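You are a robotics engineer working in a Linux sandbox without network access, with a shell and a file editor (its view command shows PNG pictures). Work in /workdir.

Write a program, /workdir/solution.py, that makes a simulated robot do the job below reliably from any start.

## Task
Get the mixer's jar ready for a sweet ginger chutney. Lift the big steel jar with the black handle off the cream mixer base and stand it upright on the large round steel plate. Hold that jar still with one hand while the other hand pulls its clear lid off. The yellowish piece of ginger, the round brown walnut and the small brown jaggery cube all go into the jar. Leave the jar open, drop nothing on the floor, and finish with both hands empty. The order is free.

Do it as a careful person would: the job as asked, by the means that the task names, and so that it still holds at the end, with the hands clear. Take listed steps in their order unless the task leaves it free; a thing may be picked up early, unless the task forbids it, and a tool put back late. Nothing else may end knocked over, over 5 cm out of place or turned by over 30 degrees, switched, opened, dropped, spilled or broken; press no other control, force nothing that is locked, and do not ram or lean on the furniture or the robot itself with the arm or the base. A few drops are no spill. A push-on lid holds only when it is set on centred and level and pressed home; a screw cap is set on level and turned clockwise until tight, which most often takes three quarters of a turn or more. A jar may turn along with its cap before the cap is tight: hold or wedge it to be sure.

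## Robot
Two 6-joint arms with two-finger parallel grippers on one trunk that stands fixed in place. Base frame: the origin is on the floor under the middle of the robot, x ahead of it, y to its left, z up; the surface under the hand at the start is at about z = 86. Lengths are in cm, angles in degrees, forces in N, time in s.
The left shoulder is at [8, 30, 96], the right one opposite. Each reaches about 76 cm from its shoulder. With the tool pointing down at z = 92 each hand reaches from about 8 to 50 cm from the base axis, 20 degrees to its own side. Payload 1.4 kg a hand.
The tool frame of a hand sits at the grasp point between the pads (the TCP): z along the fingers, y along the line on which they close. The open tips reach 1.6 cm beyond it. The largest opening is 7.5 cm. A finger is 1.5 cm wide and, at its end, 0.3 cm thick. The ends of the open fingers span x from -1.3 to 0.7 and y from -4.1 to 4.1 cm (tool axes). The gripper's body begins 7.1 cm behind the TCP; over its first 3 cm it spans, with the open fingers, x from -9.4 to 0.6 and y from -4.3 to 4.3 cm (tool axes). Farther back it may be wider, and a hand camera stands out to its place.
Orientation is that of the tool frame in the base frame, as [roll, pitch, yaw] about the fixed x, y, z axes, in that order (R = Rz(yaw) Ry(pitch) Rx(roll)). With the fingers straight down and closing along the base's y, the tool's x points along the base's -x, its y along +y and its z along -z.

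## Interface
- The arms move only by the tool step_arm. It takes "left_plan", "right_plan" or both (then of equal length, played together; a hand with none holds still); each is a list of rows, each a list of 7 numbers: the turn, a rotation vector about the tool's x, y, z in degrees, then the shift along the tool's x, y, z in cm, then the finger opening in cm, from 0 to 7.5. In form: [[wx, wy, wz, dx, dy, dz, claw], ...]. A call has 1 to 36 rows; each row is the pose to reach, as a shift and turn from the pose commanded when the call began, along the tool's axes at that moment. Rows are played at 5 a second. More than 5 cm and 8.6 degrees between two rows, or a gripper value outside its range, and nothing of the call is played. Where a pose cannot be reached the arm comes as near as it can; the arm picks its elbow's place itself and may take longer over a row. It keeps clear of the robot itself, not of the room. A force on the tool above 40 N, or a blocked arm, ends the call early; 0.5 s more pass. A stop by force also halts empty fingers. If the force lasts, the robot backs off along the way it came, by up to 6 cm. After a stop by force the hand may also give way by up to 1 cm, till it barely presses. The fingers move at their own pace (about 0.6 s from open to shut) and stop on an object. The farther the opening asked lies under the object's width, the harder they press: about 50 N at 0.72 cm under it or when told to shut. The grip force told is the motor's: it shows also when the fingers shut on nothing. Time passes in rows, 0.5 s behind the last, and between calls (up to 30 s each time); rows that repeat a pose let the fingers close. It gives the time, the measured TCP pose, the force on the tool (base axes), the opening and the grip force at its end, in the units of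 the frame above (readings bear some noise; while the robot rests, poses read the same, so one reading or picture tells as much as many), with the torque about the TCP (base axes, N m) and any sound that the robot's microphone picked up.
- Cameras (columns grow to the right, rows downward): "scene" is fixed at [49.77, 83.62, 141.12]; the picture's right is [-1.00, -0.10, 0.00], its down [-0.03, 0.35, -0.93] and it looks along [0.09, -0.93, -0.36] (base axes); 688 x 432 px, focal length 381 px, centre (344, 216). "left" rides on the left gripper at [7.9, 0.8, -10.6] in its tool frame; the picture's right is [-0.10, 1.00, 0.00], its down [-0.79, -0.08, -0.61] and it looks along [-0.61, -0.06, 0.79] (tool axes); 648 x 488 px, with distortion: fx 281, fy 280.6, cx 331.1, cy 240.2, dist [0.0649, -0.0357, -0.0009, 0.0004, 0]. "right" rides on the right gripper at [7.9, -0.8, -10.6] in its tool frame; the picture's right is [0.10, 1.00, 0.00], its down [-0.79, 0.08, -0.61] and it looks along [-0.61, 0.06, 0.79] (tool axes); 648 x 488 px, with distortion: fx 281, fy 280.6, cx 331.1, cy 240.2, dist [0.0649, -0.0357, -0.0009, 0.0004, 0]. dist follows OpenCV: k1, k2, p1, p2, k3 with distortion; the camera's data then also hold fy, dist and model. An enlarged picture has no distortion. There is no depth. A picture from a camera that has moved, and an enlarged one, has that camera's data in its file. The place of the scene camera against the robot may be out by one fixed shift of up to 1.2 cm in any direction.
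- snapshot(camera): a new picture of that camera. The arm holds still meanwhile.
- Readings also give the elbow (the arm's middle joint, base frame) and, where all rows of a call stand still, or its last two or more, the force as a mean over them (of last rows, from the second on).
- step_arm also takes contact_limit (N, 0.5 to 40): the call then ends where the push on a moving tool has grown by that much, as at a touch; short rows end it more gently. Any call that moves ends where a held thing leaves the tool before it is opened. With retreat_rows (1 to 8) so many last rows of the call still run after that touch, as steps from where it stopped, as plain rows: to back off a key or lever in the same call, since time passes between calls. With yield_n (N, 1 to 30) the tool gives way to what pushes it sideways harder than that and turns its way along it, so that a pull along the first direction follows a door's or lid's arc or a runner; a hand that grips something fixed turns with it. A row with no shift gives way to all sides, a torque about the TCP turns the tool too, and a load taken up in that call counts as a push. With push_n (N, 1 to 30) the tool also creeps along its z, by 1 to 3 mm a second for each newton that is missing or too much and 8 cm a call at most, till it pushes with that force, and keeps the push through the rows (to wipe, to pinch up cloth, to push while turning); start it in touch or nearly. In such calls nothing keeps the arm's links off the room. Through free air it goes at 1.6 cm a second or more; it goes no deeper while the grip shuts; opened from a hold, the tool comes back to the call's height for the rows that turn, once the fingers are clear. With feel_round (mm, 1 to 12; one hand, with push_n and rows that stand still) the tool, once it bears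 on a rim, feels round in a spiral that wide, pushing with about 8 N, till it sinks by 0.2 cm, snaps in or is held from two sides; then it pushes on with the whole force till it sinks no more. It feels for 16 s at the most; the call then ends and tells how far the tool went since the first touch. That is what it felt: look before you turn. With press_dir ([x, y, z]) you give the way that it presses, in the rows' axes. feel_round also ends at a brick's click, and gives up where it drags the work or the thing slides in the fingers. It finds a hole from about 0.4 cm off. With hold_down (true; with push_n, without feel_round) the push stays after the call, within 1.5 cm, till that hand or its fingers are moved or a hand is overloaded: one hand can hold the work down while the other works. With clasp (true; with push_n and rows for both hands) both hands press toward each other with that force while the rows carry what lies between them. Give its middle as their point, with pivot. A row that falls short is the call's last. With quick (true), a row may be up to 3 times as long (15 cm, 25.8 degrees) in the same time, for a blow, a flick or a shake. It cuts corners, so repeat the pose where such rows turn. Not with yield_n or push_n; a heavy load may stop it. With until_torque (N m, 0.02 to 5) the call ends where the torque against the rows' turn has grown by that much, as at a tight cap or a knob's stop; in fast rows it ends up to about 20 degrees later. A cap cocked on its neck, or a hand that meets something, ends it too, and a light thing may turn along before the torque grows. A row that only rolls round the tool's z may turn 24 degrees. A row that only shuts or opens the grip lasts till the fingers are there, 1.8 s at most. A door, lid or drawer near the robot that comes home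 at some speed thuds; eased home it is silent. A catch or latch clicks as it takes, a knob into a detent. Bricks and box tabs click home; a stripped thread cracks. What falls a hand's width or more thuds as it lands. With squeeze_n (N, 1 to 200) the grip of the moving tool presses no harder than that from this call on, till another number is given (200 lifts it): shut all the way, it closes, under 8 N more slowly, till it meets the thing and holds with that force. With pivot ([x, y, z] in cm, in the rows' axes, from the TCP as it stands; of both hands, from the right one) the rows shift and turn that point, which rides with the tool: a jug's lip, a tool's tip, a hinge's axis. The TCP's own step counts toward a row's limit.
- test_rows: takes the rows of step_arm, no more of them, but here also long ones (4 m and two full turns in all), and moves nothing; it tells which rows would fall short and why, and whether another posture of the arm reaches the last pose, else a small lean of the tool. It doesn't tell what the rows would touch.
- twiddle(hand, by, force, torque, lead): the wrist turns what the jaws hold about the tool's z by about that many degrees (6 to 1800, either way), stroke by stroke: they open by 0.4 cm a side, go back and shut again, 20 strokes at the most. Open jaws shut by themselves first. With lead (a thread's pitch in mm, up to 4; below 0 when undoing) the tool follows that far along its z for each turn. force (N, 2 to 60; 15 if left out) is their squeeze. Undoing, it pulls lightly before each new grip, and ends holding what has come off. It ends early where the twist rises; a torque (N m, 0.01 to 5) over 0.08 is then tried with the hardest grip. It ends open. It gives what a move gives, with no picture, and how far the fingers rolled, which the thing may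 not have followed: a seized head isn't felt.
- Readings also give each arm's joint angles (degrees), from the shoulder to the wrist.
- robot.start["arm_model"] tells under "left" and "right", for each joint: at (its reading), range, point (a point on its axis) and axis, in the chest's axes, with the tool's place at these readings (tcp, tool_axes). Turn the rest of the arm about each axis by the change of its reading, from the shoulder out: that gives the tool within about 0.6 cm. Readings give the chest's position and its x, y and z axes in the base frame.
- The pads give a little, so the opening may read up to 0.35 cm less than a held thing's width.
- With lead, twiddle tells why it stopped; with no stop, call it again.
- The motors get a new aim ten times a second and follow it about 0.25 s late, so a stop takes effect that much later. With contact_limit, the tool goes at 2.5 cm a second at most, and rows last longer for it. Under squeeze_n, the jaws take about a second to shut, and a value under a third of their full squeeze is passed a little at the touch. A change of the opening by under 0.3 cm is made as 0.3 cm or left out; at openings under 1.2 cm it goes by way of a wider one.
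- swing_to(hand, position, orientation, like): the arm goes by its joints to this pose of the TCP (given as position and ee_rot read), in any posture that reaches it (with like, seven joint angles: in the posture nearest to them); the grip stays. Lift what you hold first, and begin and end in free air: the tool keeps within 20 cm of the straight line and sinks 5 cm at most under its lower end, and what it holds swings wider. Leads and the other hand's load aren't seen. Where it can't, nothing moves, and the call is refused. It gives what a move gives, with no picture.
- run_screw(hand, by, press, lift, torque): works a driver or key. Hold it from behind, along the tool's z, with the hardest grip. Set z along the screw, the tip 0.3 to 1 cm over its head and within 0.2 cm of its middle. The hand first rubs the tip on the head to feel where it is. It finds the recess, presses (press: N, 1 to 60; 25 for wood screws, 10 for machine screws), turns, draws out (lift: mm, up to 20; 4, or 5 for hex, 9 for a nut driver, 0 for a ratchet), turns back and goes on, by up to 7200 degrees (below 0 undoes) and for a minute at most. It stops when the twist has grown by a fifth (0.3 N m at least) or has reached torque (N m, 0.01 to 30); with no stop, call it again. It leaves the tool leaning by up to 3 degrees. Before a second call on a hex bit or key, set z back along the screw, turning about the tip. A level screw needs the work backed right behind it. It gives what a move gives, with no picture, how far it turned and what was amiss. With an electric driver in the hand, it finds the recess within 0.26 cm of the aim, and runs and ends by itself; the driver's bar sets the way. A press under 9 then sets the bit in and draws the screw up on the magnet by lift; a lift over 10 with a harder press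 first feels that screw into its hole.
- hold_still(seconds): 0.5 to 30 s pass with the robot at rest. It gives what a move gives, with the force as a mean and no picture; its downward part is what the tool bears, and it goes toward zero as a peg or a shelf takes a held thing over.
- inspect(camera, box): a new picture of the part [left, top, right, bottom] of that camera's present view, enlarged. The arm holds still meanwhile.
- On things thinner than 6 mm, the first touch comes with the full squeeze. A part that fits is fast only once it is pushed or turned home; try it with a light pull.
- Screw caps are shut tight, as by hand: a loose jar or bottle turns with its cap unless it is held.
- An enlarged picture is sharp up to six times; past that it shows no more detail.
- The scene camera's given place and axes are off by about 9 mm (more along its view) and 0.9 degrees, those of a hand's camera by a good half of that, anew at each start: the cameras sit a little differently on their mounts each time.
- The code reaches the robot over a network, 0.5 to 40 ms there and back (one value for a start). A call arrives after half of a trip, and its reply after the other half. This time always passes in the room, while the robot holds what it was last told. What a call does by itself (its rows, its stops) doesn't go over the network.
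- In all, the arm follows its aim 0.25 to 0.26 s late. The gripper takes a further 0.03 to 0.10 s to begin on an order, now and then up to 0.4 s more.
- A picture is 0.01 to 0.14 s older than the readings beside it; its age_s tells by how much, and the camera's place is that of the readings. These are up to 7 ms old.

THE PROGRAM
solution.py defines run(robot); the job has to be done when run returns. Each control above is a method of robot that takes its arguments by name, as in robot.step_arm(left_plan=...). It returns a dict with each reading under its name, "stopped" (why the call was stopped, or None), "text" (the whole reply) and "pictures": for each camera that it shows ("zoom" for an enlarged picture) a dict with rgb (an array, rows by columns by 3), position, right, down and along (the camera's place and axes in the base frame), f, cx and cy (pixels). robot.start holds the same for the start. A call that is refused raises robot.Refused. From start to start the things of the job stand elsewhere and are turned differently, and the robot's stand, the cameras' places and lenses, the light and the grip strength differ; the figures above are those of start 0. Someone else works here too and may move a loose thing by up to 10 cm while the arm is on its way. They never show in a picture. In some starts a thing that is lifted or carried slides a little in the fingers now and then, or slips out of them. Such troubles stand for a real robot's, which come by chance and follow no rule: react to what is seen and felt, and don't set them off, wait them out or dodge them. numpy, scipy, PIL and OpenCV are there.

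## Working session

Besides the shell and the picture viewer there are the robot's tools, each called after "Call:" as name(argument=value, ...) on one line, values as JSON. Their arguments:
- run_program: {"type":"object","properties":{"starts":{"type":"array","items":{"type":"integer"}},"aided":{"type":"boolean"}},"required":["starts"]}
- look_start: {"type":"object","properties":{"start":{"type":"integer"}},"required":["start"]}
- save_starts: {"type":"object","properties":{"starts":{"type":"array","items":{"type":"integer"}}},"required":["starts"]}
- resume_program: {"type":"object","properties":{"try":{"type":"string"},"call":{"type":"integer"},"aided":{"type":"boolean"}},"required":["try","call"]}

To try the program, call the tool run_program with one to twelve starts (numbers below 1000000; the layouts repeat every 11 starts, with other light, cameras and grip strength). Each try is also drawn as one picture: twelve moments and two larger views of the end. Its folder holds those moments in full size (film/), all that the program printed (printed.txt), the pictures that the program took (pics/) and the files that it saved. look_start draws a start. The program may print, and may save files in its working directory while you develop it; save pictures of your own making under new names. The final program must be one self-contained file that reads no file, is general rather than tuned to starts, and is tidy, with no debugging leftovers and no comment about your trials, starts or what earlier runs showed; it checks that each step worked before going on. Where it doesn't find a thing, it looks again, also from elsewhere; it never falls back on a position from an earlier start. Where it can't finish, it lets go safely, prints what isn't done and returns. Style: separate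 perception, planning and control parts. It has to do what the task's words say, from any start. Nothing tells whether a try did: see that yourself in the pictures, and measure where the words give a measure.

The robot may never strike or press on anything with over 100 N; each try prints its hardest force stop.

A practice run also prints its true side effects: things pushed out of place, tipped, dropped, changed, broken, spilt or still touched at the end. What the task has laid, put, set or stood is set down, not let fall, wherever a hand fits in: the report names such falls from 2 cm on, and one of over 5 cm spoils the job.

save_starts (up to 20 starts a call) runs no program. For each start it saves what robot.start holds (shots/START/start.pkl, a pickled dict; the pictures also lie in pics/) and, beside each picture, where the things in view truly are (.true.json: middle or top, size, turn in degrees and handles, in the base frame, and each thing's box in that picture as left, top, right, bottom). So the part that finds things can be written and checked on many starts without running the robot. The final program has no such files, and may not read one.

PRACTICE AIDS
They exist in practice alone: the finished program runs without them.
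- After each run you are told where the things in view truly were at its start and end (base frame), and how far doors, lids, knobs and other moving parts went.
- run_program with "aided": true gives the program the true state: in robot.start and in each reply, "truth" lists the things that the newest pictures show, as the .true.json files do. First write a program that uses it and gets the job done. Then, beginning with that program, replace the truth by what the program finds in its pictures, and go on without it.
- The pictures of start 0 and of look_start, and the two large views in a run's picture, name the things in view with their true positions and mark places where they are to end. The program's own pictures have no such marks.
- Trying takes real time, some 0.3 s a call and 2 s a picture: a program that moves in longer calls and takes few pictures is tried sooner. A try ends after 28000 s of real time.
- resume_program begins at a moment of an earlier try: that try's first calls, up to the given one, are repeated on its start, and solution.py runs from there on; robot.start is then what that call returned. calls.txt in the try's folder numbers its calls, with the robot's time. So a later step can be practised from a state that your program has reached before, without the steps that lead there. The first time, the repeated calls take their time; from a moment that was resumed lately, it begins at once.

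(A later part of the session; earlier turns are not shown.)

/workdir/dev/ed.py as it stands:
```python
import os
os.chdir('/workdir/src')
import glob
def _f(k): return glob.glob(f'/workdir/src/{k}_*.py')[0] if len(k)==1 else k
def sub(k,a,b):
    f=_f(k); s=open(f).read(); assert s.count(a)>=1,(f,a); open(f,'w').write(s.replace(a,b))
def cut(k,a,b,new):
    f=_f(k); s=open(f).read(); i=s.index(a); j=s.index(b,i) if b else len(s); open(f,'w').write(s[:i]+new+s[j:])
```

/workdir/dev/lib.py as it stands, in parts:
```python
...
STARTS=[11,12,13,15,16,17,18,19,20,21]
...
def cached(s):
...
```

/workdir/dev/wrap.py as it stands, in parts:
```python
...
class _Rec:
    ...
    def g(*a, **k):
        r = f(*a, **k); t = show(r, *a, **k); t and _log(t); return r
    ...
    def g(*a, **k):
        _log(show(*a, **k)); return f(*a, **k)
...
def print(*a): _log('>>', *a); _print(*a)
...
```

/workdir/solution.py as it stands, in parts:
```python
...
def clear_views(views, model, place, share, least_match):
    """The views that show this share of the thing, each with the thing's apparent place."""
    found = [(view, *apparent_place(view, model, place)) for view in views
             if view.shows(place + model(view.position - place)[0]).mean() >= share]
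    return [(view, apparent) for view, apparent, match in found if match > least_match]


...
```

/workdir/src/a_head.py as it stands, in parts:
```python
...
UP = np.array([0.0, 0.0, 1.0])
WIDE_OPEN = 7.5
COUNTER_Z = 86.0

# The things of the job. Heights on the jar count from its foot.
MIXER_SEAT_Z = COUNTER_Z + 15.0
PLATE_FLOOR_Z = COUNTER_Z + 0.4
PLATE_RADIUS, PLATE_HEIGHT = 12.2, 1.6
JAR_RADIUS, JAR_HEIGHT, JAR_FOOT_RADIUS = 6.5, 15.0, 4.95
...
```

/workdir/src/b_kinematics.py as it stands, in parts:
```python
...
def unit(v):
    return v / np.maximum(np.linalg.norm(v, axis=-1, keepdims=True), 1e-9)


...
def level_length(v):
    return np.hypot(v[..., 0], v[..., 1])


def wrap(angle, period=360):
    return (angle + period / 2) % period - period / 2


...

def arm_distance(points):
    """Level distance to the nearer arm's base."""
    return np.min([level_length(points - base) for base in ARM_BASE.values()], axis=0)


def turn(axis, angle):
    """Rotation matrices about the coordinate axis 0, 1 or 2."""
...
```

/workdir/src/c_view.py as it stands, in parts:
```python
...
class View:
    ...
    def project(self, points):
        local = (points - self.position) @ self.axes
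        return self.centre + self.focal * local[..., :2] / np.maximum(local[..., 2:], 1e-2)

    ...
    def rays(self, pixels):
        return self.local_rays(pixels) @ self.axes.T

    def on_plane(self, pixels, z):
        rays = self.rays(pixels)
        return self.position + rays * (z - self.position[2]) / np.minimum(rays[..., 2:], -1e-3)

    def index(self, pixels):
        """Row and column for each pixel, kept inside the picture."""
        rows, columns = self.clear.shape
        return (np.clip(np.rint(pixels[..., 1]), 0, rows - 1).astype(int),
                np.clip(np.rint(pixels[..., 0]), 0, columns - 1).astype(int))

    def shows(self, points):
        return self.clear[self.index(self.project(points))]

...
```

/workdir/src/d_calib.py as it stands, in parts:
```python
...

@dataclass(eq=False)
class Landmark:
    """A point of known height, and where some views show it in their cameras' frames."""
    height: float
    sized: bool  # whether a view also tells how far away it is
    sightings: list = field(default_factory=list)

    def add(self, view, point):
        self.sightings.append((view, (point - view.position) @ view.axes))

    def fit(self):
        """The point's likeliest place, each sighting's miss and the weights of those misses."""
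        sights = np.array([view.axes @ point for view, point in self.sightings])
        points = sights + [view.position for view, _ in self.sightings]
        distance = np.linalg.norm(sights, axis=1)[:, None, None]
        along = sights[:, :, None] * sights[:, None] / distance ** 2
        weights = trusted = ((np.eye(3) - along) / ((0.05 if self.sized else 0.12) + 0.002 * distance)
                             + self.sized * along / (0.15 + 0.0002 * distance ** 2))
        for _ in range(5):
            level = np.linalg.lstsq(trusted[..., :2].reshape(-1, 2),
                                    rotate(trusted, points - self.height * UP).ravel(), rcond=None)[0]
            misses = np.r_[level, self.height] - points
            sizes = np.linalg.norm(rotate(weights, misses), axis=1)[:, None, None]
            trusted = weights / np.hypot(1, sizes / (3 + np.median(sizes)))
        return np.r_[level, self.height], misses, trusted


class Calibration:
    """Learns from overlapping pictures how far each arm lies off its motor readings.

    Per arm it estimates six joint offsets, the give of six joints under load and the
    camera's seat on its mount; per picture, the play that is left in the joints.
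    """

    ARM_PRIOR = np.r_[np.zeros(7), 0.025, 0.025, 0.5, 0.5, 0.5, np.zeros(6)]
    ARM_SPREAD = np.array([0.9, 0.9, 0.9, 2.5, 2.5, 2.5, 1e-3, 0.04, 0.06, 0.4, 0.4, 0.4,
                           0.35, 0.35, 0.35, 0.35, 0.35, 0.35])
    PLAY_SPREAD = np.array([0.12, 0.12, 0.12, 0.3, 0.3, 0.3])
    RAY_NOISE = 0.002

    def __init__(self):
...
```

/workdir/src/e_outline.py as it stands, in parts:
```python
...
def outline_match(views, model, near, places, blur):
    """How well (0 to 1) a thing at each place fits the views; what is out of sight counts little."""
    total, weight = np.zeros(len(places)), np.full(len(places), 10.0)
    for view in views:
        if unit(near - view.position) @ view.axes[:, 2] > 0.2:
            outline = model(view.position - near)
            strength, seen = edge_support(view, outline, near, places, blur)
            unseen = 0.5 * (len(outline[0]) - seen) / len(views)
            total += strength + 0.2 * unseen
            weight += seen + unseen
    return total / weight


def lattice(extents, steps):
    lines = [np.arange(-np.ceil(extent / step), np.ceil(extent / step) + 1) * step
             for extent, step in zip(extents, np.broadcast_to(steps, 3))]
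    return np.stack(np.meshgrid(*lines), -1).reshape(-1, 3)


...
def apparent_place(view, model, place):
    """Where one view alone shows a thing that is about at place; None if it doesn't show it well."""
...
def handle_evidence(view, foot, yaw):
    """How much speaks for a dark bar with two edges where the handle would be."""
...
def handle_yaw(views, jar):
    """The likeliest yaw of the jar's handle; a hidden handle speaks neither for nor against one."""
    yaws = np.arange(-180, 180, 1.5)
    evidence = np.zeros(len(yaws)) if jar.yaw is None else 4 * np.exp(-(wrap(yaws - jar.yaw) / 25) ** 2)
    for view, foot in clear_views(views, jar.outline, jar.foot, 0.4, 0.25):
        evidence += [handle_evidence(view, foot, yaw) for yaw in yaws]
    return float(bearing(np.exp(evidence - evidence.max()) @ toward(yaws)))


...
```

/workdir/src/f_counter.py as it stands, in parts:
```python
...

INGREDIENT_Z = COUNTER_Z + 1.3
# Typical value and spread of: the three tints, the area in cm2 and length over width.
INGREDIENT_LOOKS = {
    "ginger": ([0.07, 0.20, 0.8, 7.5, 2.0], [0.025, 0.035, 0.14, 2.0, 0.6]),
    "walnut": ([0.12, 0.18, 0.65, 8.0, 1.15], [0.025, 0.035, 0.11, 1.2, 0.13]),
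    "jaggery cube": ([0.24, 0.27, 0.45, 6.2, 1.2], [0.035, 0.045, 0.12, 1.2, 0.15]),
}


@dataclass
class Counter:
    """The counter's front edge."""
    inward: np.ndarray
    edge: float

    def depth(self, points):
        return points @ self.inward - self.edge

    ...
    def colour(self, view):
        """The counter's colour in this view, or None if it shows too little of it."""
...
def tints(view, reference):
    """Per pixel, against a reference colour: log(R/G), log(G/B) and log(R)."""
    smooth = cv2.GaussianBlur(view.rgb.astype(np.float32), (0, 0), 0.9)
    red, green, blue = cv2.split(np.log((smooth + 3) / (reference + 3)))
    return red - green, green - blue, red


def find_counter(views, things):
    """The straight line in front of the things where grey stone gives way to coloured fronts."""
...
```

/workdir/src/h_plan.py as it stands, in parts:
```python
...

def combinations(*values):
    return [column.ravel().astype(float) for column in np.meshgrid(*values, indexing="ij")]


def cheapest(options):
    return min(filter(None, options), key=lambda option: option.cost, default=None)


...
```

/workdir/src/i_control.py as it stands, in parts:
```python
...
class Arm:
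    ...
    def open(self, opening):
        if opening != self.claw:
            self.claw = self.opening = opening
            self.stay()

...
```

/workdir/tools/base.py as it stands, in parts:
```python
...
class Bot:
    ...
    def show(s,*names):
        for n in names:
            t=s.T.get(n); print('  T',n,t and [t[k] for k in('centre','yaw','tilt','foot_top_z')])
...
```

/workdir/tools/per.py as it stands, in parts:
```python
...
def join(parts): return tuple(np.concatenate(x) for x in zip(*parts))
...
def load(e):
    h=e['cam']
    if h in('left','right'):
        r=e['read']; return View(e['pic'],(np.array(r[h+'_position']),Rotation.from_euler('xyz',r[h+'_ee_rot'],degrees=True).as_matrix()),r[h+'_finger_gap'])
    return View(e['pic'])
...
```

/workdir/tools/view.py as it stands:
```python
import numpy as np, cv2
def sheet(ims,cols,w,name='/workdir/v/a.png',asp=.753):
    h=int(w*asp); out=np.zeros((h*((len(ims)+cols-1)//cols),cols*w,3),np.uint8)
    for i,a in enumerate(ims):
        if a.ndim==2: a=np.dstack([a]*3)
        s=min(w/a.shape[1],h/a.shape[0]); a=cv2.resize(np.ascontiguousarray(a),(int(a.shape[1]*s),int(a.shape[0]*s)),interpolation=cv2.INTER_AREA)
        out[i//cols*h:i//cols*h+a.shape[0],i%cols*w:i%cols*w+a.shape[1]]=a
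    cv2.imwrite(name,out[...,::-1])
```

View /workdir/v/a.png

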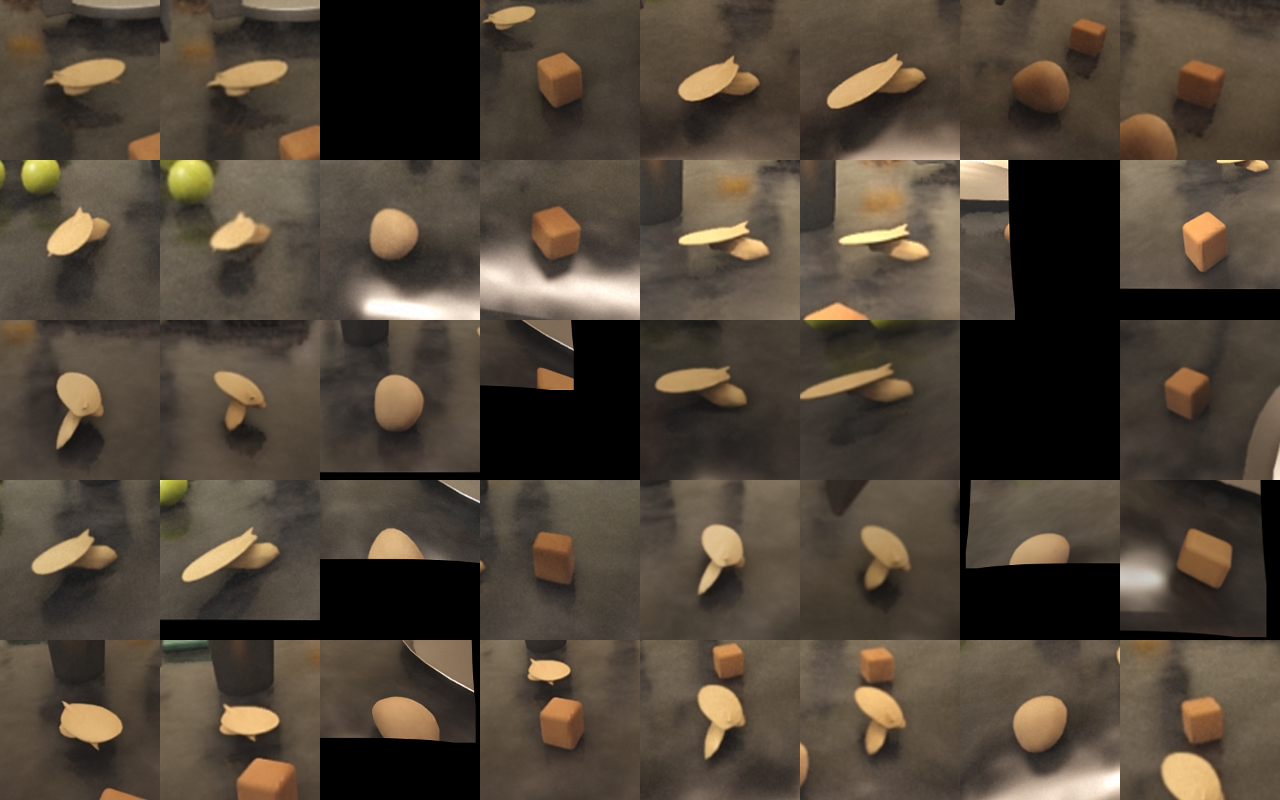

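```bash
cd /workdir/dev && cat > t22.py <<'E'
from lib import *
from scipy.optimize import least_squares
def blobs(view,counter):
    reference=counter.colour(view)
    if reference is None: return []
    redness,yellowness,light=tints(view,reference)
    glare=cv2.dilate(view.rgb[...,0],np.ones((3,3)))>248
    mask=(((redness+yellowness>.16)&(redness>0))|glare&(redness>-.2))&(yellowness>.08)&(light>.1)
    mask=cv2.morphologyEx(mask.astype(np.uint8),cv2.MORPH_OPEN,np.ones((3,3)))
    _,labels,boxes,_=cv2.connectedComponentsWithStats(mask); out=[]
    slope=cv2.morphologyEx(light,cv2.MORPH_GRADIENT,np.ones((5,5))); rim=mask>cv2.erode(mask,np.ones((3,3)))
    for label in np.flatnonzero(boxes[1:,4]>40)+1:
        rows,columns=np.nonzero(labels==label); rays=view.rays(np.column_stack([columns,rows])); shares=(rays@view.axes[:,2])**3/view.focal.prod(); sight=unit(shares@rays)
        if view.clear[rows,columns].mean()<.97 or sight[2]>-.2: continue
        d=(INGREDIENT_Z-view.position[2])/sight[2]; c=view.position+d*sight; area=shares.sum()*d*d
        if not(2<area<22 and 0<counter.depth(c) and arm_distance(c)<82): continue
        _,w,l=np.sqrt(abs(np.linalg.eigvalsh(np.cov(rays.T,aweights=shares))))
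        ok=~glare[rows,columns]; ok=ok if ok.mean()>.15 else ok|True
        out.append(dict(c=c,sight=sight,d=d,off=(rays/(rays@sight)[:,None]-sight)*d,sh=shares*d*d,looks=[np.median(redness[rows,columns][ok]),np.median(yellowness[rows,columns][ok]),np.median(light[rows,columns]),area,l/w,np.median(slope[rows,columns][rim[rows,columns]]),1-ok.mean()],eye=view.position))
    return out
if __name__=='__main__':
    D=[]
    for s in STARTS:
        T,V,p,p2=cached(s); Cn=find_counter(V[:16],[p,p2])
        for i,v in enumerate(V):
            for b in blobs(v,Cn):
                n=min((k for k in T if T[k].get('size')),key=lambda k:level_length(T[k]['centre']-b['c'])); b.update(s=s,i=i,name=n if level_length(T[n]['centre']-b['c'])<3 else 'none',t=T[n]); D.append(b)
    pickle.dump(D,open('../data/blobs.pkl','wb'))
    np.set_printoptions(precision=2)
    for n in sorted({b['name'] for b in D}):
        X=np.array([b['looks'] for b in D if b['name']==n]); print(n,len(X)); print(np.percentile(X,[2,15,50,85,98],axis=0))
    for n in INGREDIENT_LOOKS:
        print(n)
        for s in STARTS: X=np.array([b['looks'] for b in D if b['name']==n and b['s']==s]); print(s,len(X),np.median(X,0))
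E
python t22.py
```

```text
ginger 127
[[ 0.03  0.15  0.41  2.79  1.18  0.6   0.  ]
 [ 0.05  0.16  0.59  4.43  1.45  0.71  0.  ]
 [ 0.07  0.19  0.74  7.34  1.99  0.88  0.  ]
 [ 0.09  0.21  0.89  9.49  2.67  1.05  0.39]
 [ 0.11  0.24  1.   11.5   3.52  1.33  0.76]]
jaggery cube 132
[[0.16 0.17 0.25 3.16 1.03 0.36 0.  ]
 [0.2  0.22 0.33 4.9  1.06 0.52 0.  ]
 [0.23 0.26 0.45 6.31 1.18 0.65 0.  ]
 [0.25 0.3  0.54 7.42 1.4  0.76 0.  ]
 [0.28 0.33 0.64 8.7  1.77 0.9  0.41]]
lime half 11
[[-0.14  0.11  0.85  2.27  1.74  0.58  0.  ]
 [-0.13  0.12  0.98  2.95  1.8   0.75  0.  ]
 [-0.09  0.14  1.06  6.31  2.19  0.95  0.  ]
 [-0.08  0.15  1.09  7.2   2.5   1.02  0.  ]
 [-0.08  0.16  1.16  8.75  2.91  1.08  0.  ]]
lime3.5 8
[[-0.11  0.48  0.76  3.63  1.47  0.61  0.  ]
 [-0.1   0.51  0.77  3.64  1.49  0.65  0.  ]
 [-0.1   0.52  0.83  4.22  1.56  0.7   0.  ]
 [-0.08  0.53  0.87  5.38  1.76  0.9   0.  ]
 [-0.08  0.54  0.88  6.21  1.78  0.93  0.  ]]
lime4.0 1
[[-0.1   0.52  0.84  8.28  1.4   0.92  0.  ]
 [-0.1   0.52  0.84  8.28  1.4   0.92  0.  ]
 [-0.1   0.52  0.84  8.28  1.4   0.92  0.  ]
 [-0.1   0.52  0.84  8.28  1.4   0.92  0.  ]
 [-0.1   0.52  0.84  8.28  1.4   0.92  0.  ]]
none 57
[[-0.12  0.13  0.16  2.3   1.07  0.05  0.  ]
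 [-0.1   0.16  0.2   3.68  1.32  0.07  0.  ]
 [ 0.11  0.19  0.29  5.76  1.48  0.11  0.  ]
 [ 0.13  0.44  0.78  8.86  1.75  0.69  0.  ]
 [ 0.2   0.52  1.01 14.5   3.26  0.83  0.  ]]
walnut 120
[[0.09 0.13 0.41 4.97 1.03 0.39 0.  ]
 [0.1  0.15 0.48 6.41 1.07 0.57 0.  ]
 [0.12 0.17 0.61 7.81 1.14 0.74 0.  ]
 [0.14 0.2  0.74 8.57 1.28 0.9  0.  ]
 [0.15 0.21 0.85 9.19 1.54 1.03 0.23]]
ginger
11 16 [0.08 0.2  0.82 8.56 2.05 0.9  0.  ]
12 11 [0.07 0.19 0.71 7.34 2.19 0.87 0.  ]
13 12 [0.07 0.21 0.73 8.23 1.96 0.85 0.  ]
15 17 [0.09 0.18 0.62 6.76 2.58 0.85 0.58]
16 16 [0.05 0.18 0.75 6.41 1.32 0.88 0.  ]
17 4 [0.1  0.24 0.73 8.75 2.68 0.96 0.  ]
18 13 [0.07 0.21 0.73 9.07 2.73 0.86 0.  ]
19 12 [0.06 0.16 0.73 4.12 1.92 0.79 0.  ]
20 13 [0.07 0.18 0.89 6.44 1.71 1.25 0.  ]
21 13 [0.06 0.18 0.8  7.87 1.46 1.   0.  ]
walnut
11 11 [0.13 0.19 0.71 7.94 1.19 0.69 0.  ]
12 15 [0.13 0.17 0.56 7.62 1.18 0.7  0.  ]
13 11 [0.12 0.19 0.67 7.51 1.11 0.68 0.  ]
15 14 [0.13 0.17 0.62 8.34 1.14 0.84 0.18]
16 15 [0.1  0.17 0.64 7.31 1.13 0.83 0.  ]
17 2 [0.15 0.22 0.72 9.23 1.09 0.78 0.  ]
18 11 [0.13 0.2  0.61 8.45 1.14 0.73 0.  ]
19 16 [0.1  0.15 0.58 7.06 1.22 0.66 0.  ]
20 14 [0.13 0.19 0.63 7.9  1.1  0.79 0.  ]
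21 11 [0.12 0.17 0.59 7.53 1.12 0.74 0.  ]
jaggery cube
11 14 [0.23 0.25 0.41 6.58 1.15 0.67 0.  ]
12 17 [0.21 0.25 0.46 5.64 1.35 0.72 0.  ]
13 11 [0.25 0.28 0.43 6.48 1.08 0.56 0.  ]
15 16 [0.24 0.22 0.48 5.33 1.36 0.66 0.34]
16 14 [0.21 0.3  0.46 7.15 1.11 0.63 0.  ]
17 5 [0.27 0.25 0.52 5.84 1.35 0.81 0.  ]
18 12 [0.24 0.28 0.48 7.19 1.15 0.66 0.  ]
19 14 [0.2  0.28 0.45 6.38 1.15 0.65 0.  ]
20 12 [0.24 0.25 0.44 6.38 1.2  0.62 0.  ]
21 17 [0.23 0.26 0.37 6.69 1.07 0.56 0.  ]
```

```bash
cd /workdir/dev && cat > t23.py <<'E'
from lib import *
from scipy.optimize import least_squares
D=[b for b in pickle.load(open('../data/blobs.pkl','rb')) if b['name']=='ginger' and b['d']<48]
print(len(D)); g=np.arange(-4.4,4.5,.25); G=np.stack(np.meshgrid(g,g),-1).reshape(-1,2)
P=[];M=[];E=[]
for b in D:
    a=unit(np.cross(b['sight'],UP)); F=np.array([a,np.cross(b['sight'],a)]); u=b['off']@F.T
    H=np.histogram2d(u[:,1],u[:,0],[np.r_[g-.125,g[-1]+.125]]*2,weights=b['sh'])[0]/.0625
    M.append(cv2.GaussianBlur(H,(0,0),.6).ravel().clip(0,1)); P.append(F@turn(2,b['t']['yaw'])); E.append(F@(b['c']-b['t']['centre']))
P,M,E=map(np.array,(P,M,E))
def sil(x,shift):
    out=1
    for e in x.reshape(-1,9):
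        A=P@Rotation.from_euler('xyz',e[6:]).as_matrix()*e[3:6]; S=np.linalg.inv(A@A.transpose(0,2,1)); d=G+shift[:,None]-(P@e[:3])[:,None]; Sd=d@S
        r=np.sqrt((Sd*d).sum(-1)); out=out/(1+np.exp(((1-r)*r/np.linalg.norm(Sd,axis=-1)/.1).clip(-30,30)))
    return 1-out
def al(x):
    s=sil(x,np.zeros((len(P),2))); c=s@G/s.sum(1)[:,None]; return sil(x,c),c
def res(x):
    s,c=al(x); return np.r_[(s-M).ravel(),.7*(c-E).ravel()]
best=None
for sg in (1,-1):
    x0=np.array([-.7*sg,0,.8,2.4,1.2,.3,0,0,.2, 1.6*sg,0,-.2,1.6,.6,.6,0,0,-.3])
    r=least_squares(res,x0,max_nfev=25); print(r.cost); best=r if not best or r.cost<best.cost else best
np.set_printoptions(precision=2); x=best.x.reshape(2,9); print(x[:,:6],np.degrees(x[:,6:]))
s,c=al(best.x); print(np.sort(np.minimum(s,M).sum(1)/np.maximum(s,M).sum(1))); print((c-E).std(0))
E
time python t23.py
```

```text
44
346.88295649921713
333.55326733865047
[[ 0.64 -0.18  0.43  2.29  1.44 -0.  ]
 [-1.03  0.43 -0.14  1.49 -0.    0.71]] [[  7.81   1.01  10.15]
 [415.68 -12.85 -17.37]]
[0.3  0.32 0.35 0.35 0.37 0.37 0.38 0.44 0.56 0.58 0.6  0.67 0.68 0.68 0.72 0.74 0.76 0.76 0.76 0.76 0.77 0.79 0.79 0.8  0.81 0.82 0.82 0.82 0.83 0.83 0.84 0.84 0.85 0.86 0.87 0.87 0.87 0.87 0.88
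 0.9  0.9  0.91 0.91 0.92]
[0.43 0.41]
real	0m12.232s
user	0m18.788s
sys	0m0.231s
```

```bash
cd /workdir/dev && cat >> t23.py <<'E'
iou=np.minimum(s,M).sum(1)/np.maximum(s,M).sum(1); print([(b['s'],round(float(k),2)) for b,k in zip(D,iou)])
n=len(g); sheet([cv2.resize((np.dstack([m.reshape(n,n),k.reshape(n,n),0*k.reshape(n,n)])*255).astype(np.uint8),(110,110)) for m,k in zip(M,s)],11,110,asp=1)
E
sed -i 's/for sg in (1,-1)/for sg in (-1,)/' t23.py; python t23.py | tail -1
```

```text
[(11, 0.76), (11, 0.77), (11, 0.82), (12, 0.9), (12, 0.91), (12, 0.76), (12, 0.91), (12, 0.38), (13, 0.79), (13, 0.85), (13, 0.92), (15, 0.3), (15, 0.32), (15, 0.37), (15, 0.82), (15, 0.44), (16, 0.72), (16, 0.83), (16, 0.74), (16, 0.83), (16, 0.56), (17, 0.68), (17, 0.67), (17, 0.76), (18, 0.79), (18, 0.81), (18, 0.87), (18, 0.87), (18, 0.9), (18, 0.35), (19, 0.35), (19, 0.58), (19, 0.84), (19, 0.37), (19, 0.76), (20, 0.86), (20, 0.88), (20, 0.87), (20, 0.82), (21, 0.8), (21, 0.84), (21, 0.6), (21, 0.87), (21, 0.68)]
```

View /workdir/v/a.png

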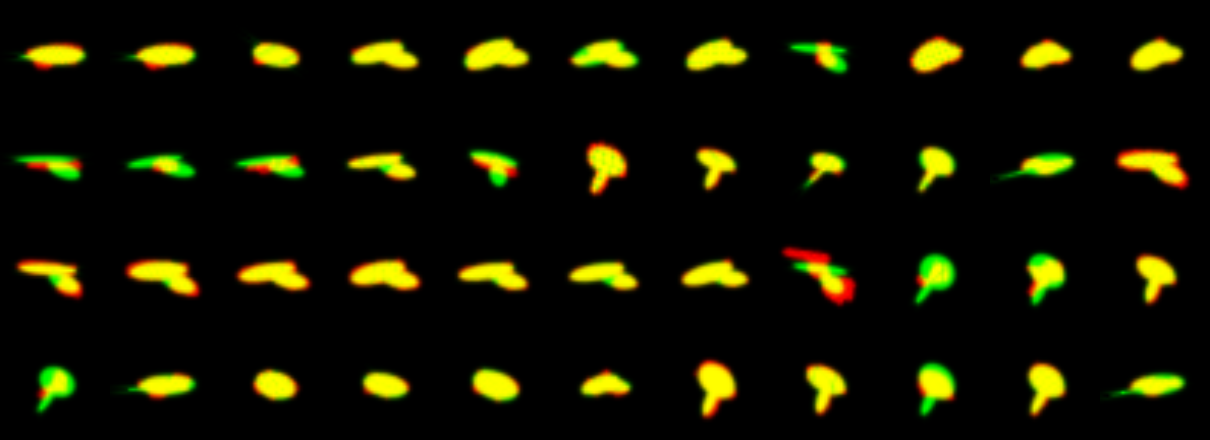

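```bash
cd /workdir/dev && cat > t24.py <<'E'
from lib import *
ims=[]; np.set_printoptions(precision=2)
def crop(v,im,c,rad=6,size=150):
    u=v.project(c); k=v.focal[0]*rad/((c-v.position)@v.axes[:,2]); s=size/2/k
    M=np.array([[-s,0,size/2+s*u[0]],[0,-s,size/2+s*u[1]]]); return cv2.warpAffine(im,M,(size,size),flags=cv2.INTER_LINEAR)
for s in (15,19,16,12):
    T,V,p,p2=cached(s); c=T['ginger']['centre']; Cn=find_counter(V[:16],[p,p2])
    W=sorted([v for v in V if v.shows(c)],key=lambda v:np.linalg.norm(v.position-c))
    for v in W[:4:2]+W[3:5]:
        r,y,l=tints(v,Cn.colour(v)); X=crop(v,np.dstack([r,y,l]),c); Z=X[40:110,40:110].reshape(-1,3); Z=Z[Z[:,2]>np.percentile(Z[:,2],92)]
        print(s,v.hand,Cn.colour(v),np.percentile(Z,10,axis=0),np.median(Z,0))
        m=(r+y+.2*l>.22)&(y>.05)&(r>-.12*l)&(l>.1)
        ims+=[crop(v,v.rgb,c),crop(v,m.astype(np.uint8)*255,c)]
sheet(ims,8,150,asp=1)
E
python t24.py
```

```text
15 left [105.   93.   76.5] [-0.05  0.17  0.8 ] [-0.02  0.19  0.86]
15 left [124. 110.  90.] [-0.01  0.15  0.57] [0.03 0.17 0.65]
15 right [113.5  83.   61.5] [-0.07  0.11  0.77] [-0.05  0.14  0.79]
15 left [102.5  91.   76. ] [-0.03  0.19  0.83] [-0.02  0.21  0.87]
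19 left [97. 87. 71.] [0.04 0.08 0.79] [0.04 0.09 0.81]
19 right [115. 101.  86.] [-0.09 -0.1   0.77] [0.02 0.09 0.78]
19 left [84.5 75.  63. ] [0.03 0.11 0.9 ] [0.03 0.12 0.91]
19 left [90. 80. 67.] [0.02 0.09 0.86] [0.02 0.11 0.87]
16 left [88. 74. 61.] [0.01 0.15 0.8 ] [0.02 0.16 0.81]
16 left [108.5  95.   79. ] [0.04 0.12 0.59] [0.05 0.14 0.66]
16 right [102.  90.  74.] [0.02 0.07 0.77] [0.03 0.09 0.79]
16 left [80. 70. 60.] [0.04 0.17 0.95] [0.05 0.19 0.98]
12 left [84.5 71.  58. ] [0.03 0.18 0.93] [0.04 0.19 0.94]
12 left [78.  65.5 53. ] [0.03 0.16 0.98] [0.04 0.18 0.99]
12 left [90. 76. 62.] [0.04 0.17 0.89] [0.04 0.18 0.9 ]
12 left [77. 64. 51.] [0.03 0.16 1.  ] [0.03 0.17 1.01]
```

View /workdir/v/a.png

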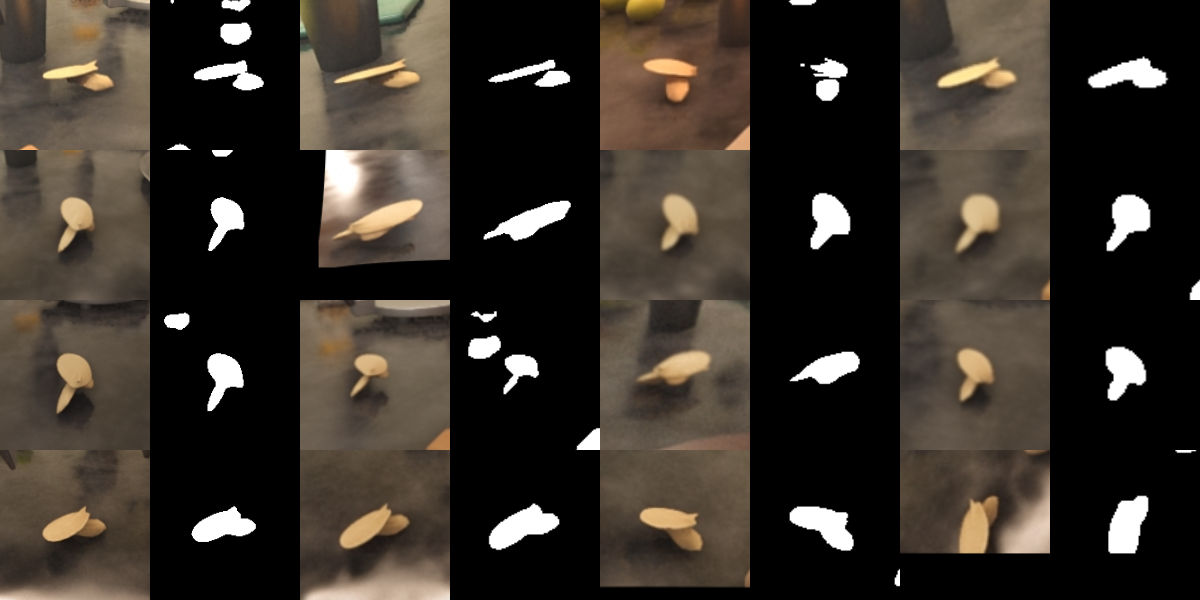

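```bash
cd /workdir/dev && python - <<'E'
from ed import *
cut('f','INGREDIENT_Z = ','@dataclass\nclass Counter','''INGREDIENT_Z = COUNTER_Z + 1.3
INGREDIENT_HEIGHTS = {"ginger": 2.3, "walnut": 3.0, "jaggery cube": 2.2}
# Typical value and spread of: the three tints, the area in cm2 and length over width.
INGREDIENT_LOOKS = {
    "ginger": ([0.06, 0.18, 0.78, 8.8, 1.9], [0.028, 0.035, 0.15, 2.3, 0.6]),
    "walnut": ([0.12, 0.18, 0.63, 8.2, 1.13], [0.025, 0.035, 0.13, 1.3, 0.13]),
    "jaggery cube": ([0.23, 0.26, 0.45, 6.4, 1.18], [0.035, 0.045, 0.13, 1.4, 0.17]),
}
# The ginger's two flat lobes: middle, half axes, and roll, pitch and yaw of those.
GINGER_LOBES = np.array([[[0.64, -0.18, 0.5], [2.4, 1.5, 0.2], [8, 1, 10]],
                         [[-1.1, 0.43, -0.1], [1.6, 0.15, 0.8], [56, -13, -17]]])
SHAPE_GRID = lattice((4, 4, 0), 0.25)[:, :2]


''')
cut('f','@dataclass\nclass Piece',None,'''@dataclass
class Blob:
    """A patch of one view that may be an ingredient."""
    view: View
    centre: np.ndarray
    looks: np.ndarray
    frame: np.ndarray  # two axes across the line of sight
    shape: np.ndarray  # which points of SHAPE_GRID it covers in that frame
    trust: float  # near and steep views count most


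def find_blobs(view, counter):
    """Small ochre or brown patches with a sharp outline that this view shows whole."""
    reference = counter.colour(view)
    if reference is None:
        return []
    redness, yellowness, light = colours = tints(view, reference)
    mask = ((redness + yellowness + 0.2 * light > 0.23) & (yellowness > 0.05)
            & (redness > -0.12 * light) & (light > 0.1)).astype(np.uint8)
    mask = cv2.morphologyEx(cv2.medianBlur(mask, 3), cv2.MORPH_CLOSE, np.ones((3, 3)))
    border = mask > cv2.erode(mask, np.ones((3, 3)))
    contrast = cv2.morphologyEx(light, cv2.MORPH_GRADIENT, np.ones((5, 5)))
    _, labels, boxes, _ = cv2.connectedComponentsWithStats(mask)
    blobs = []
    for label in np.flatnonzero(boxes[1:, 4] > 40) + 1:
        patch = np.nonzero(labels == label)
        rays = view.rays(np.column_stack(patch[::-1]))
        shares = (rays @ view.axes[:, 2]) ** 3 / view.focal.prod()
        sight = unit(shares @ rays)
        if view.clear[patch].mean() < 0.97 or sight[2] > -0.2:
            continue
        distance = (INGREDIENT_Z - view.position[2]) / sight[2]
        centre, area = view.position + distance * sight, shares.sum() * distance ** 2
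        if not (3 < area < 22 and counter.depth(centre) > 0 and arm_distance(centre) < 86
                and np.median(contrast[patch][border[patch]]) > 0.2):
            continue
        _, width, length = np.sqrt(abs(np.linalg.eigvalsh(np.cov(rays.T, aweights=shares))))
        looks = np.r_[[np.median(colour[patch]) for colour in colours], area, length / width]
        aside = unit(np.cross(sight, UP))
        frame = np.array([aside, np.cross(sight, aside)])
        shape = labels[view.index(view.project(centre + SHAPE_GRID @ frame))] == label
        blobs.append(Blob(view, centre, looks, frame, shape, (30 * sight[2] / distance) ** 2))
    return blobs


def group_blobs(blobs):
    """One group for each spot where blobs of at least two views agree."""
    groups = []
    blobs = sorted(blobs, key=lambda blob: -blob.trust)
    while blobs:
        close = np.array([level_length(blob.centre - blobs[0].centre) < 2.2 for blob in blobs])
        if close.sum() > 1:
            groups.append(list(itertools.compress(blobs, close)))
        blobs = list(itertools.compress(blobs, ~close))
    return groups


def misfit(name, blobs):
    typical, spread = INGREDIENT_LOOKS[name]
    looks = np.average([blob.looks for blob in blobs], 0, [blob.trust for blob in blobs])
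    return (((looks - typical) / spread) ** 2).sum()


def name_groups(groups, names, cost=misfit, limit=20):
    """The likeliest group of blobs for each name; a name that fits none is left out."""
    options = [[(limit, None)] + [(cost(name, group), i) for i, group in enumerate(groups)]
               for name in names]

    def total(choice):
        taken = [i for _, i in choice if i is not None]
        return sum(price for price, _ in choice) if len(set(taken)) == len(taken) else np.inf

    best = min(itertools.product(*options), key=total)
    return {name: groups[i] for name, (_, i) in zip(names, best) if i is not None}


def ginger_shapes(projections, shifts):
    """Which points of the shifted SHAPE_GRID the ginger covers, for each projection."""
    covered = False
    for middle, half_axes, angles in GINGER_LOBES:
        spread = projections @ Rotation.from_euler("xyz", angles, True).as_matrix() * half_axes
        away = SHAPE_GRID + (shifts - projections @ middle)[:, None]
        covered |= (away @ np.linalg.inv(spread @ np.swapaxes(spread, 1, 2)) * away).sum(-1) < 1
    return covered


def ginger_pose(blobs):
    """The ginger's yaw, on whichever side it lies, and its middle as each blob shows it."""
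    yaw, roll = combinations(np.arange(-180, 180, 6), (0, 90, 180, 270))
    score, middles = 0.0, []
    for blob in blobs:
        projections = blob.frame @ turn(2, yaw) @ turn(0, roll)
        shapes = ginger_shapes(projections, 0)
        shifts = shapes @ SHAPE_GRID / shapes.sum(1, keepdims=True)
        shapes = ginger_shapes(projections, shifts)
        overlap = (shapes & blob.shape).sum(1) / (shapes | blob.shape).sum(1)
        score += np.sqrt(blob.trust) * (overlap - 0.1 * (roll != 0))
        middles.append(blob.centre - shifts @ blob.frame)
    return yaw[score.argmax()], np.array(middles)[:, score.argmax()]


class Piece:
    """An ingredient on the counter, placed by the first of its blobs and turned by all."""

    def __init__(self, name, blobs):
        self.blobs = blobs[:5]
        self.yaw, middles = ginger_pose(self.blobs) if name == "ginger" else (0, [blobs[0].centre])
        view = blobs[0].view
        self.centre = view.on_plane(view.project(middles[0]),
                                    COUNTER_Z + INGREDIENT_HEIGHTS[name] / 2)


def find_pieces(views, counter, names):
    """Those of the named ingredients that at least two of the views show."""
    groups = group_blobs([blob for view in views for blob in find_blobs(view, counter)])
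    return {name: Piece(name, blobs) for name, blobs in name_groups(groups, names).items()}


def track_pieces(view, counter, pieces):
    """Those of the known pieces that one view shows, where they were or not far from there."""
    def cost(name, blobs):
        old = pieces[name].centre
        shift = level_length(blobs[0].centre - old)
        place_seen = view.shows(old + lattice((3, 3, 0), 3)).all()
        if shift > (16 if place_seen else 3):
            return np.inf
        return misfit(name, blobs) + min(12, (shift / 1.2) ** 2)

    found = {}
    groups = [[blob] for blob in find_blobs(view, counter)]
    for name, blobs in name_groups(groups, list(pieces), cost, 28).items():
        found[name] = Piece(name, blobs + pieces[name].blobs)
        if level_length(found[name].centre - pieces[name].centre) > SAME_PLACE:
            found[name] = Piece(name, blobs)
    return found
''')
cut('h','def combinations','def cheapest','')
sub('b','def arm_distance','''def combinations(*values):
    return [column.ravel().astype(float) for column in np.meshgrid(*values, indexing="ij")]


def arm_distance''')
sub('a','COUNTER_Z = 86.0\n','COUNTER_Z = 86.0\nSAME_PLACE = 1.8  # a thing seen this near to where it was counts as not moved\n')
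sub('a','PLATE_RADIUS, PLATE_HEIGHT = 12.2','PLATE_RADIUS, PLATE_HEIGHT = 12.4')
sub('e','''    for view, foot in clear_views(views, jar.outline, jar.foot, 0.4, 0.25):
        evidence += [handle_evidence(view, foot, yaw) for yaw in yaws]
''','''    for view in views:
        foot = apparent_place(view, jar.outline, jar.foot)
        if foot is not None:
            evidence += [handle_evidence(view, foot, yaw) for yaw in yaws]
''')
E
cat > t25.py <<'E'
from lib import *
np.set_printoptions(precision=2); A={n:[] for n in INGREDIENT_LOOKS}; other=[]
for s in STARTS:
    T,V,p,p2=cached(s); Cn=find_counter(V[:16],[p,p2]); t=time.time()
    for W in (V[:16],V[16:22]):
        P=find_pieces(W,Cn,INGREDIENT_LOOKS)
        print(s,' '.join(f"{n[0]}{(q.centre-T[n]['centre'])[:2]} f{misfit(n,q.blobs):.0f}"+(f" y{wrap(q.yaw-T[n]['yaw']):.0f}" if n=='ginger' else '') for n,q in P.items()))
    B=[b for v in V for b in find_blobs(v,Cn)]
    for n in A: A[n]+=[b.looks for b in B if level_length(b.centre-T[n]['centre'])<2.5 and b.trust>.2]
    print('   single',[(round(float(b.trust),1),int(wrap(Piece('ginger',[b]).yaw-T['ginger']['yaw'],180))) for b in B if level_length(b.centre-T['ginger']['centre'])<2.5 and b.trust>.15])
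    for g in group_blobs(B):
        if min(level_length(g[0].centre-T[n]['centre']) for n in A)>2.5: print('   false',g[0].centre,len(g),[int(misfit(n,g)) for n in A],min((k for k in T if T[k].get('size')),key=lambda k:level_length(T[k]['centre']-g[0].centre)))
for n in A: print(n,np.mean(A[n],0),np.std(A[n],0))
E
python t25.py
```

```text
11 g[-0.2   0.15] f3 y-1 w[0.26 0.01] f2 j[ 0.27 -0.04] f1
11 g[-0.19  0.  ] f2 y-1 w[0.24 0.06] f1 j[ 0.49 -0.09] f1
   single [(0.2, 10), (0.2, -1)]
   false [77.19 41.73 87.3 ] 7 [172, 216, 146] lime3.5
   false [77.68 47.22 87.3 ] 5 [229, 289, 187] lime4.0
   false [84.8  44.73 87.3 ] 2 [32, 132, 143] lime half
   false [88.05 44.66 87.3 ] 3 [39, 159, 178] lime half
12 g[-0.33 -0.11] f1 y-3 w[-0.45 -0.16] f0 j[-0.06 -0.  ] f1
12 g[-0.41  0.1 ] f1 y-3 w[ 0.51 -0.17] f9 j[0.46 0.03] f2
   single [(0.2, -2), (0.4, -2), (0.7, -2), (0.8, -2)]
   false [79.55 48.72 87.3 ] 7 [136, 204, 140] lime3.5
   false [79.49 53.21 87.3 ] 2 [196, 260, 168] lime4.0
13 g[ 0.19 -0.34] f1 y-2 w[0.69 1.  ] f1 j[0.73 0.37] f1
13 g[0.47 0.22] f2 y-2 w[0.64 0.72] f1 j[0.69 0.23] f4
   single [(0.2, 3), (0.6, -2)]
   false [74.13 58.28 87.3 ] 4 [172, 213, 144] lime half
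   false [71.76 55.99 87.3 ] 4 [165, 215, 143] lime3.5
   false [71.62 61.41 87.3 ] 3 [225, 286, 181] lime4.0
   false [78.41 59.66 87.3 ] 4 [33, 116, 126] lime half
   false [73.55 64.46 87.3 ] 4 [227, 268, 169] lime4.0
   false [84.59 60.75 87.3 ] 5 [26, 165, 150] lime half
   false [81.95 61.06 87.3 ] 2 [31, 172, 172] lime half
15 g[-0.78 -0.43] f3 y-7 w[ 0.16 -0.56] f0 j[ 0.06 -0.39] f1
15 g[-0.49 -0.22] f4 y-7 w[ 0.22 -0.79] f1 j[ 0.48 -0.09] f4
   single [(0.3, -7)]
   false [83.99 33.75 87.3 ] 7 [178, 257, 162] lime3.5
   false [86.93 40.88 87.3 ] 4 [276, 318, 189] lime4.0
   false [85.63 38.74 87.3 ] 2 [225, 284, 173] lime4.0
16 g[-0.17  0.23] f1 y2 w[-0.15  0.14] f2 j[0.29 0.03] f2
16 g[-0.84  0.45] f2 y2 w[0.08 0.15] f1 j[0.91 0.14] f2
   single [(0.2, 1), (0.5, 7)]
   false [80.41 36.19 87.3 ] 7 [149, 199, 138] lime3.5
   false [79.35 40.78 87.3 ] 5 [282, 361, 219] lime4.0
   false [81.6  42.88 87.3 ] 3 [295, 340, 204] lime4.0
17 j[-0.33  1.37] f6
17 g[-0.93  1.51] f8 y1 w[-0.6   0.83] f4 j[-0.33  1.56] f3
   single [(0.7, 1)]
   false [ 13.74 105.8   87.3 ] 2 [41, 226, 200] stone mortar
   false [ 15.51 108.5   87.3 ] 2 [44, 777, 498] stone mortar
18 g[0.01 0.29] f1 y-1 w[0.07 0.34] f1 j[0.4  0.31] f1
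18 g[0.27 0.39] f3 y-1 w[0.21 0.33] f0 j[0.69 0.49] f1
   single [(0.2, 0), (0.2, 0), (0.3, 0), (0.6, 0), (0.7, 0)]
   false [76.56 45.72 87.3 ] 5 [179, 234, 158] lime3.5
   false [76.36 50.83 87.3 ] 4 [260, 318, 199] lime4.0
   false [83.37 49.05 87.3 ] 3 [35, 199, 165] lime half
   false [62.97 33.59 87.3 ] 2 [16, 311, 192] ginger
   false [79.68 53.35 87.3 ] 2 [226, 266, 168] lime half
   false [88.05 49.97 87.3 ] 2 [37, 174, 180] lime half
19 g[-0.  -0.2] f4 y3 w[-0.15 -0.27] f2 j[ 0.43 -0.26] f2
19 g[0.07 0.01] f2 y3 w[-0.09 -0.29] f1 j[ 0.59 -0.35] f2
   single [(0.2, 3), (0.2, 3), (0.3, 3), (0.6, 3)]
   false [84.55 33.71 87.3 ] 5 [83, 170, 124] lime3.5
20 g[-0.53 -0.25] f2 y18 w[-0.24 -0.08] f1 j[-0.02 -0.18] f0
20 g[-0.51 -0.27] f2 y12 w[ 0.15 -0.22] f2 j[0.06 0.05] f1
   single [(0.2, 6), (0.3, 0), (0.9, 12)]
   false [77.73 49.83 87.3 ] 11 [169, 229, 152] lime3.5
   false [76.57 53.67 87.3 ] 6 [238, 309, 193] lime4.0
   false [78.46 56.37 87.3 ] 3 [237, 281, 176] lime4.0
   false [83.6  51.04 87.3 ] 2 [39, 342, 248] lime half
21 g[-0.09 -0.02] f2 y4 w[-0.25 -0.13] f1 j[ 0.09 -0.26] f1
21 g[ 1.12 -0.2 ] f1 y4 w[-0.01 -0.03] f0 j[ 0.56 -0.19] f2
   single [(0.2, 3), (0.2, -2), (0.4, 3), (1.3, 15), (0.7, 3)]
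   false [81.42 48.43 87.3 ] 6 [142, 195, 135] lime3.5
   false [82.82 54.42 87.3 ] 3 [242, 300, 186] lime4.0
ginger [0.06 0.19 0.83 7.83 2.07] [0.02 0.03 0.09 1.58 0.6 ]
walnut [0.12 0.18 0.66 7.87 1.14] [0.02 0.02 0.11 0.89 0.13]
jaggery cube [0.24 0.28 0.46 6.11 1.2 ] [0.02 0.03 0.11 0.79 0.11]
```

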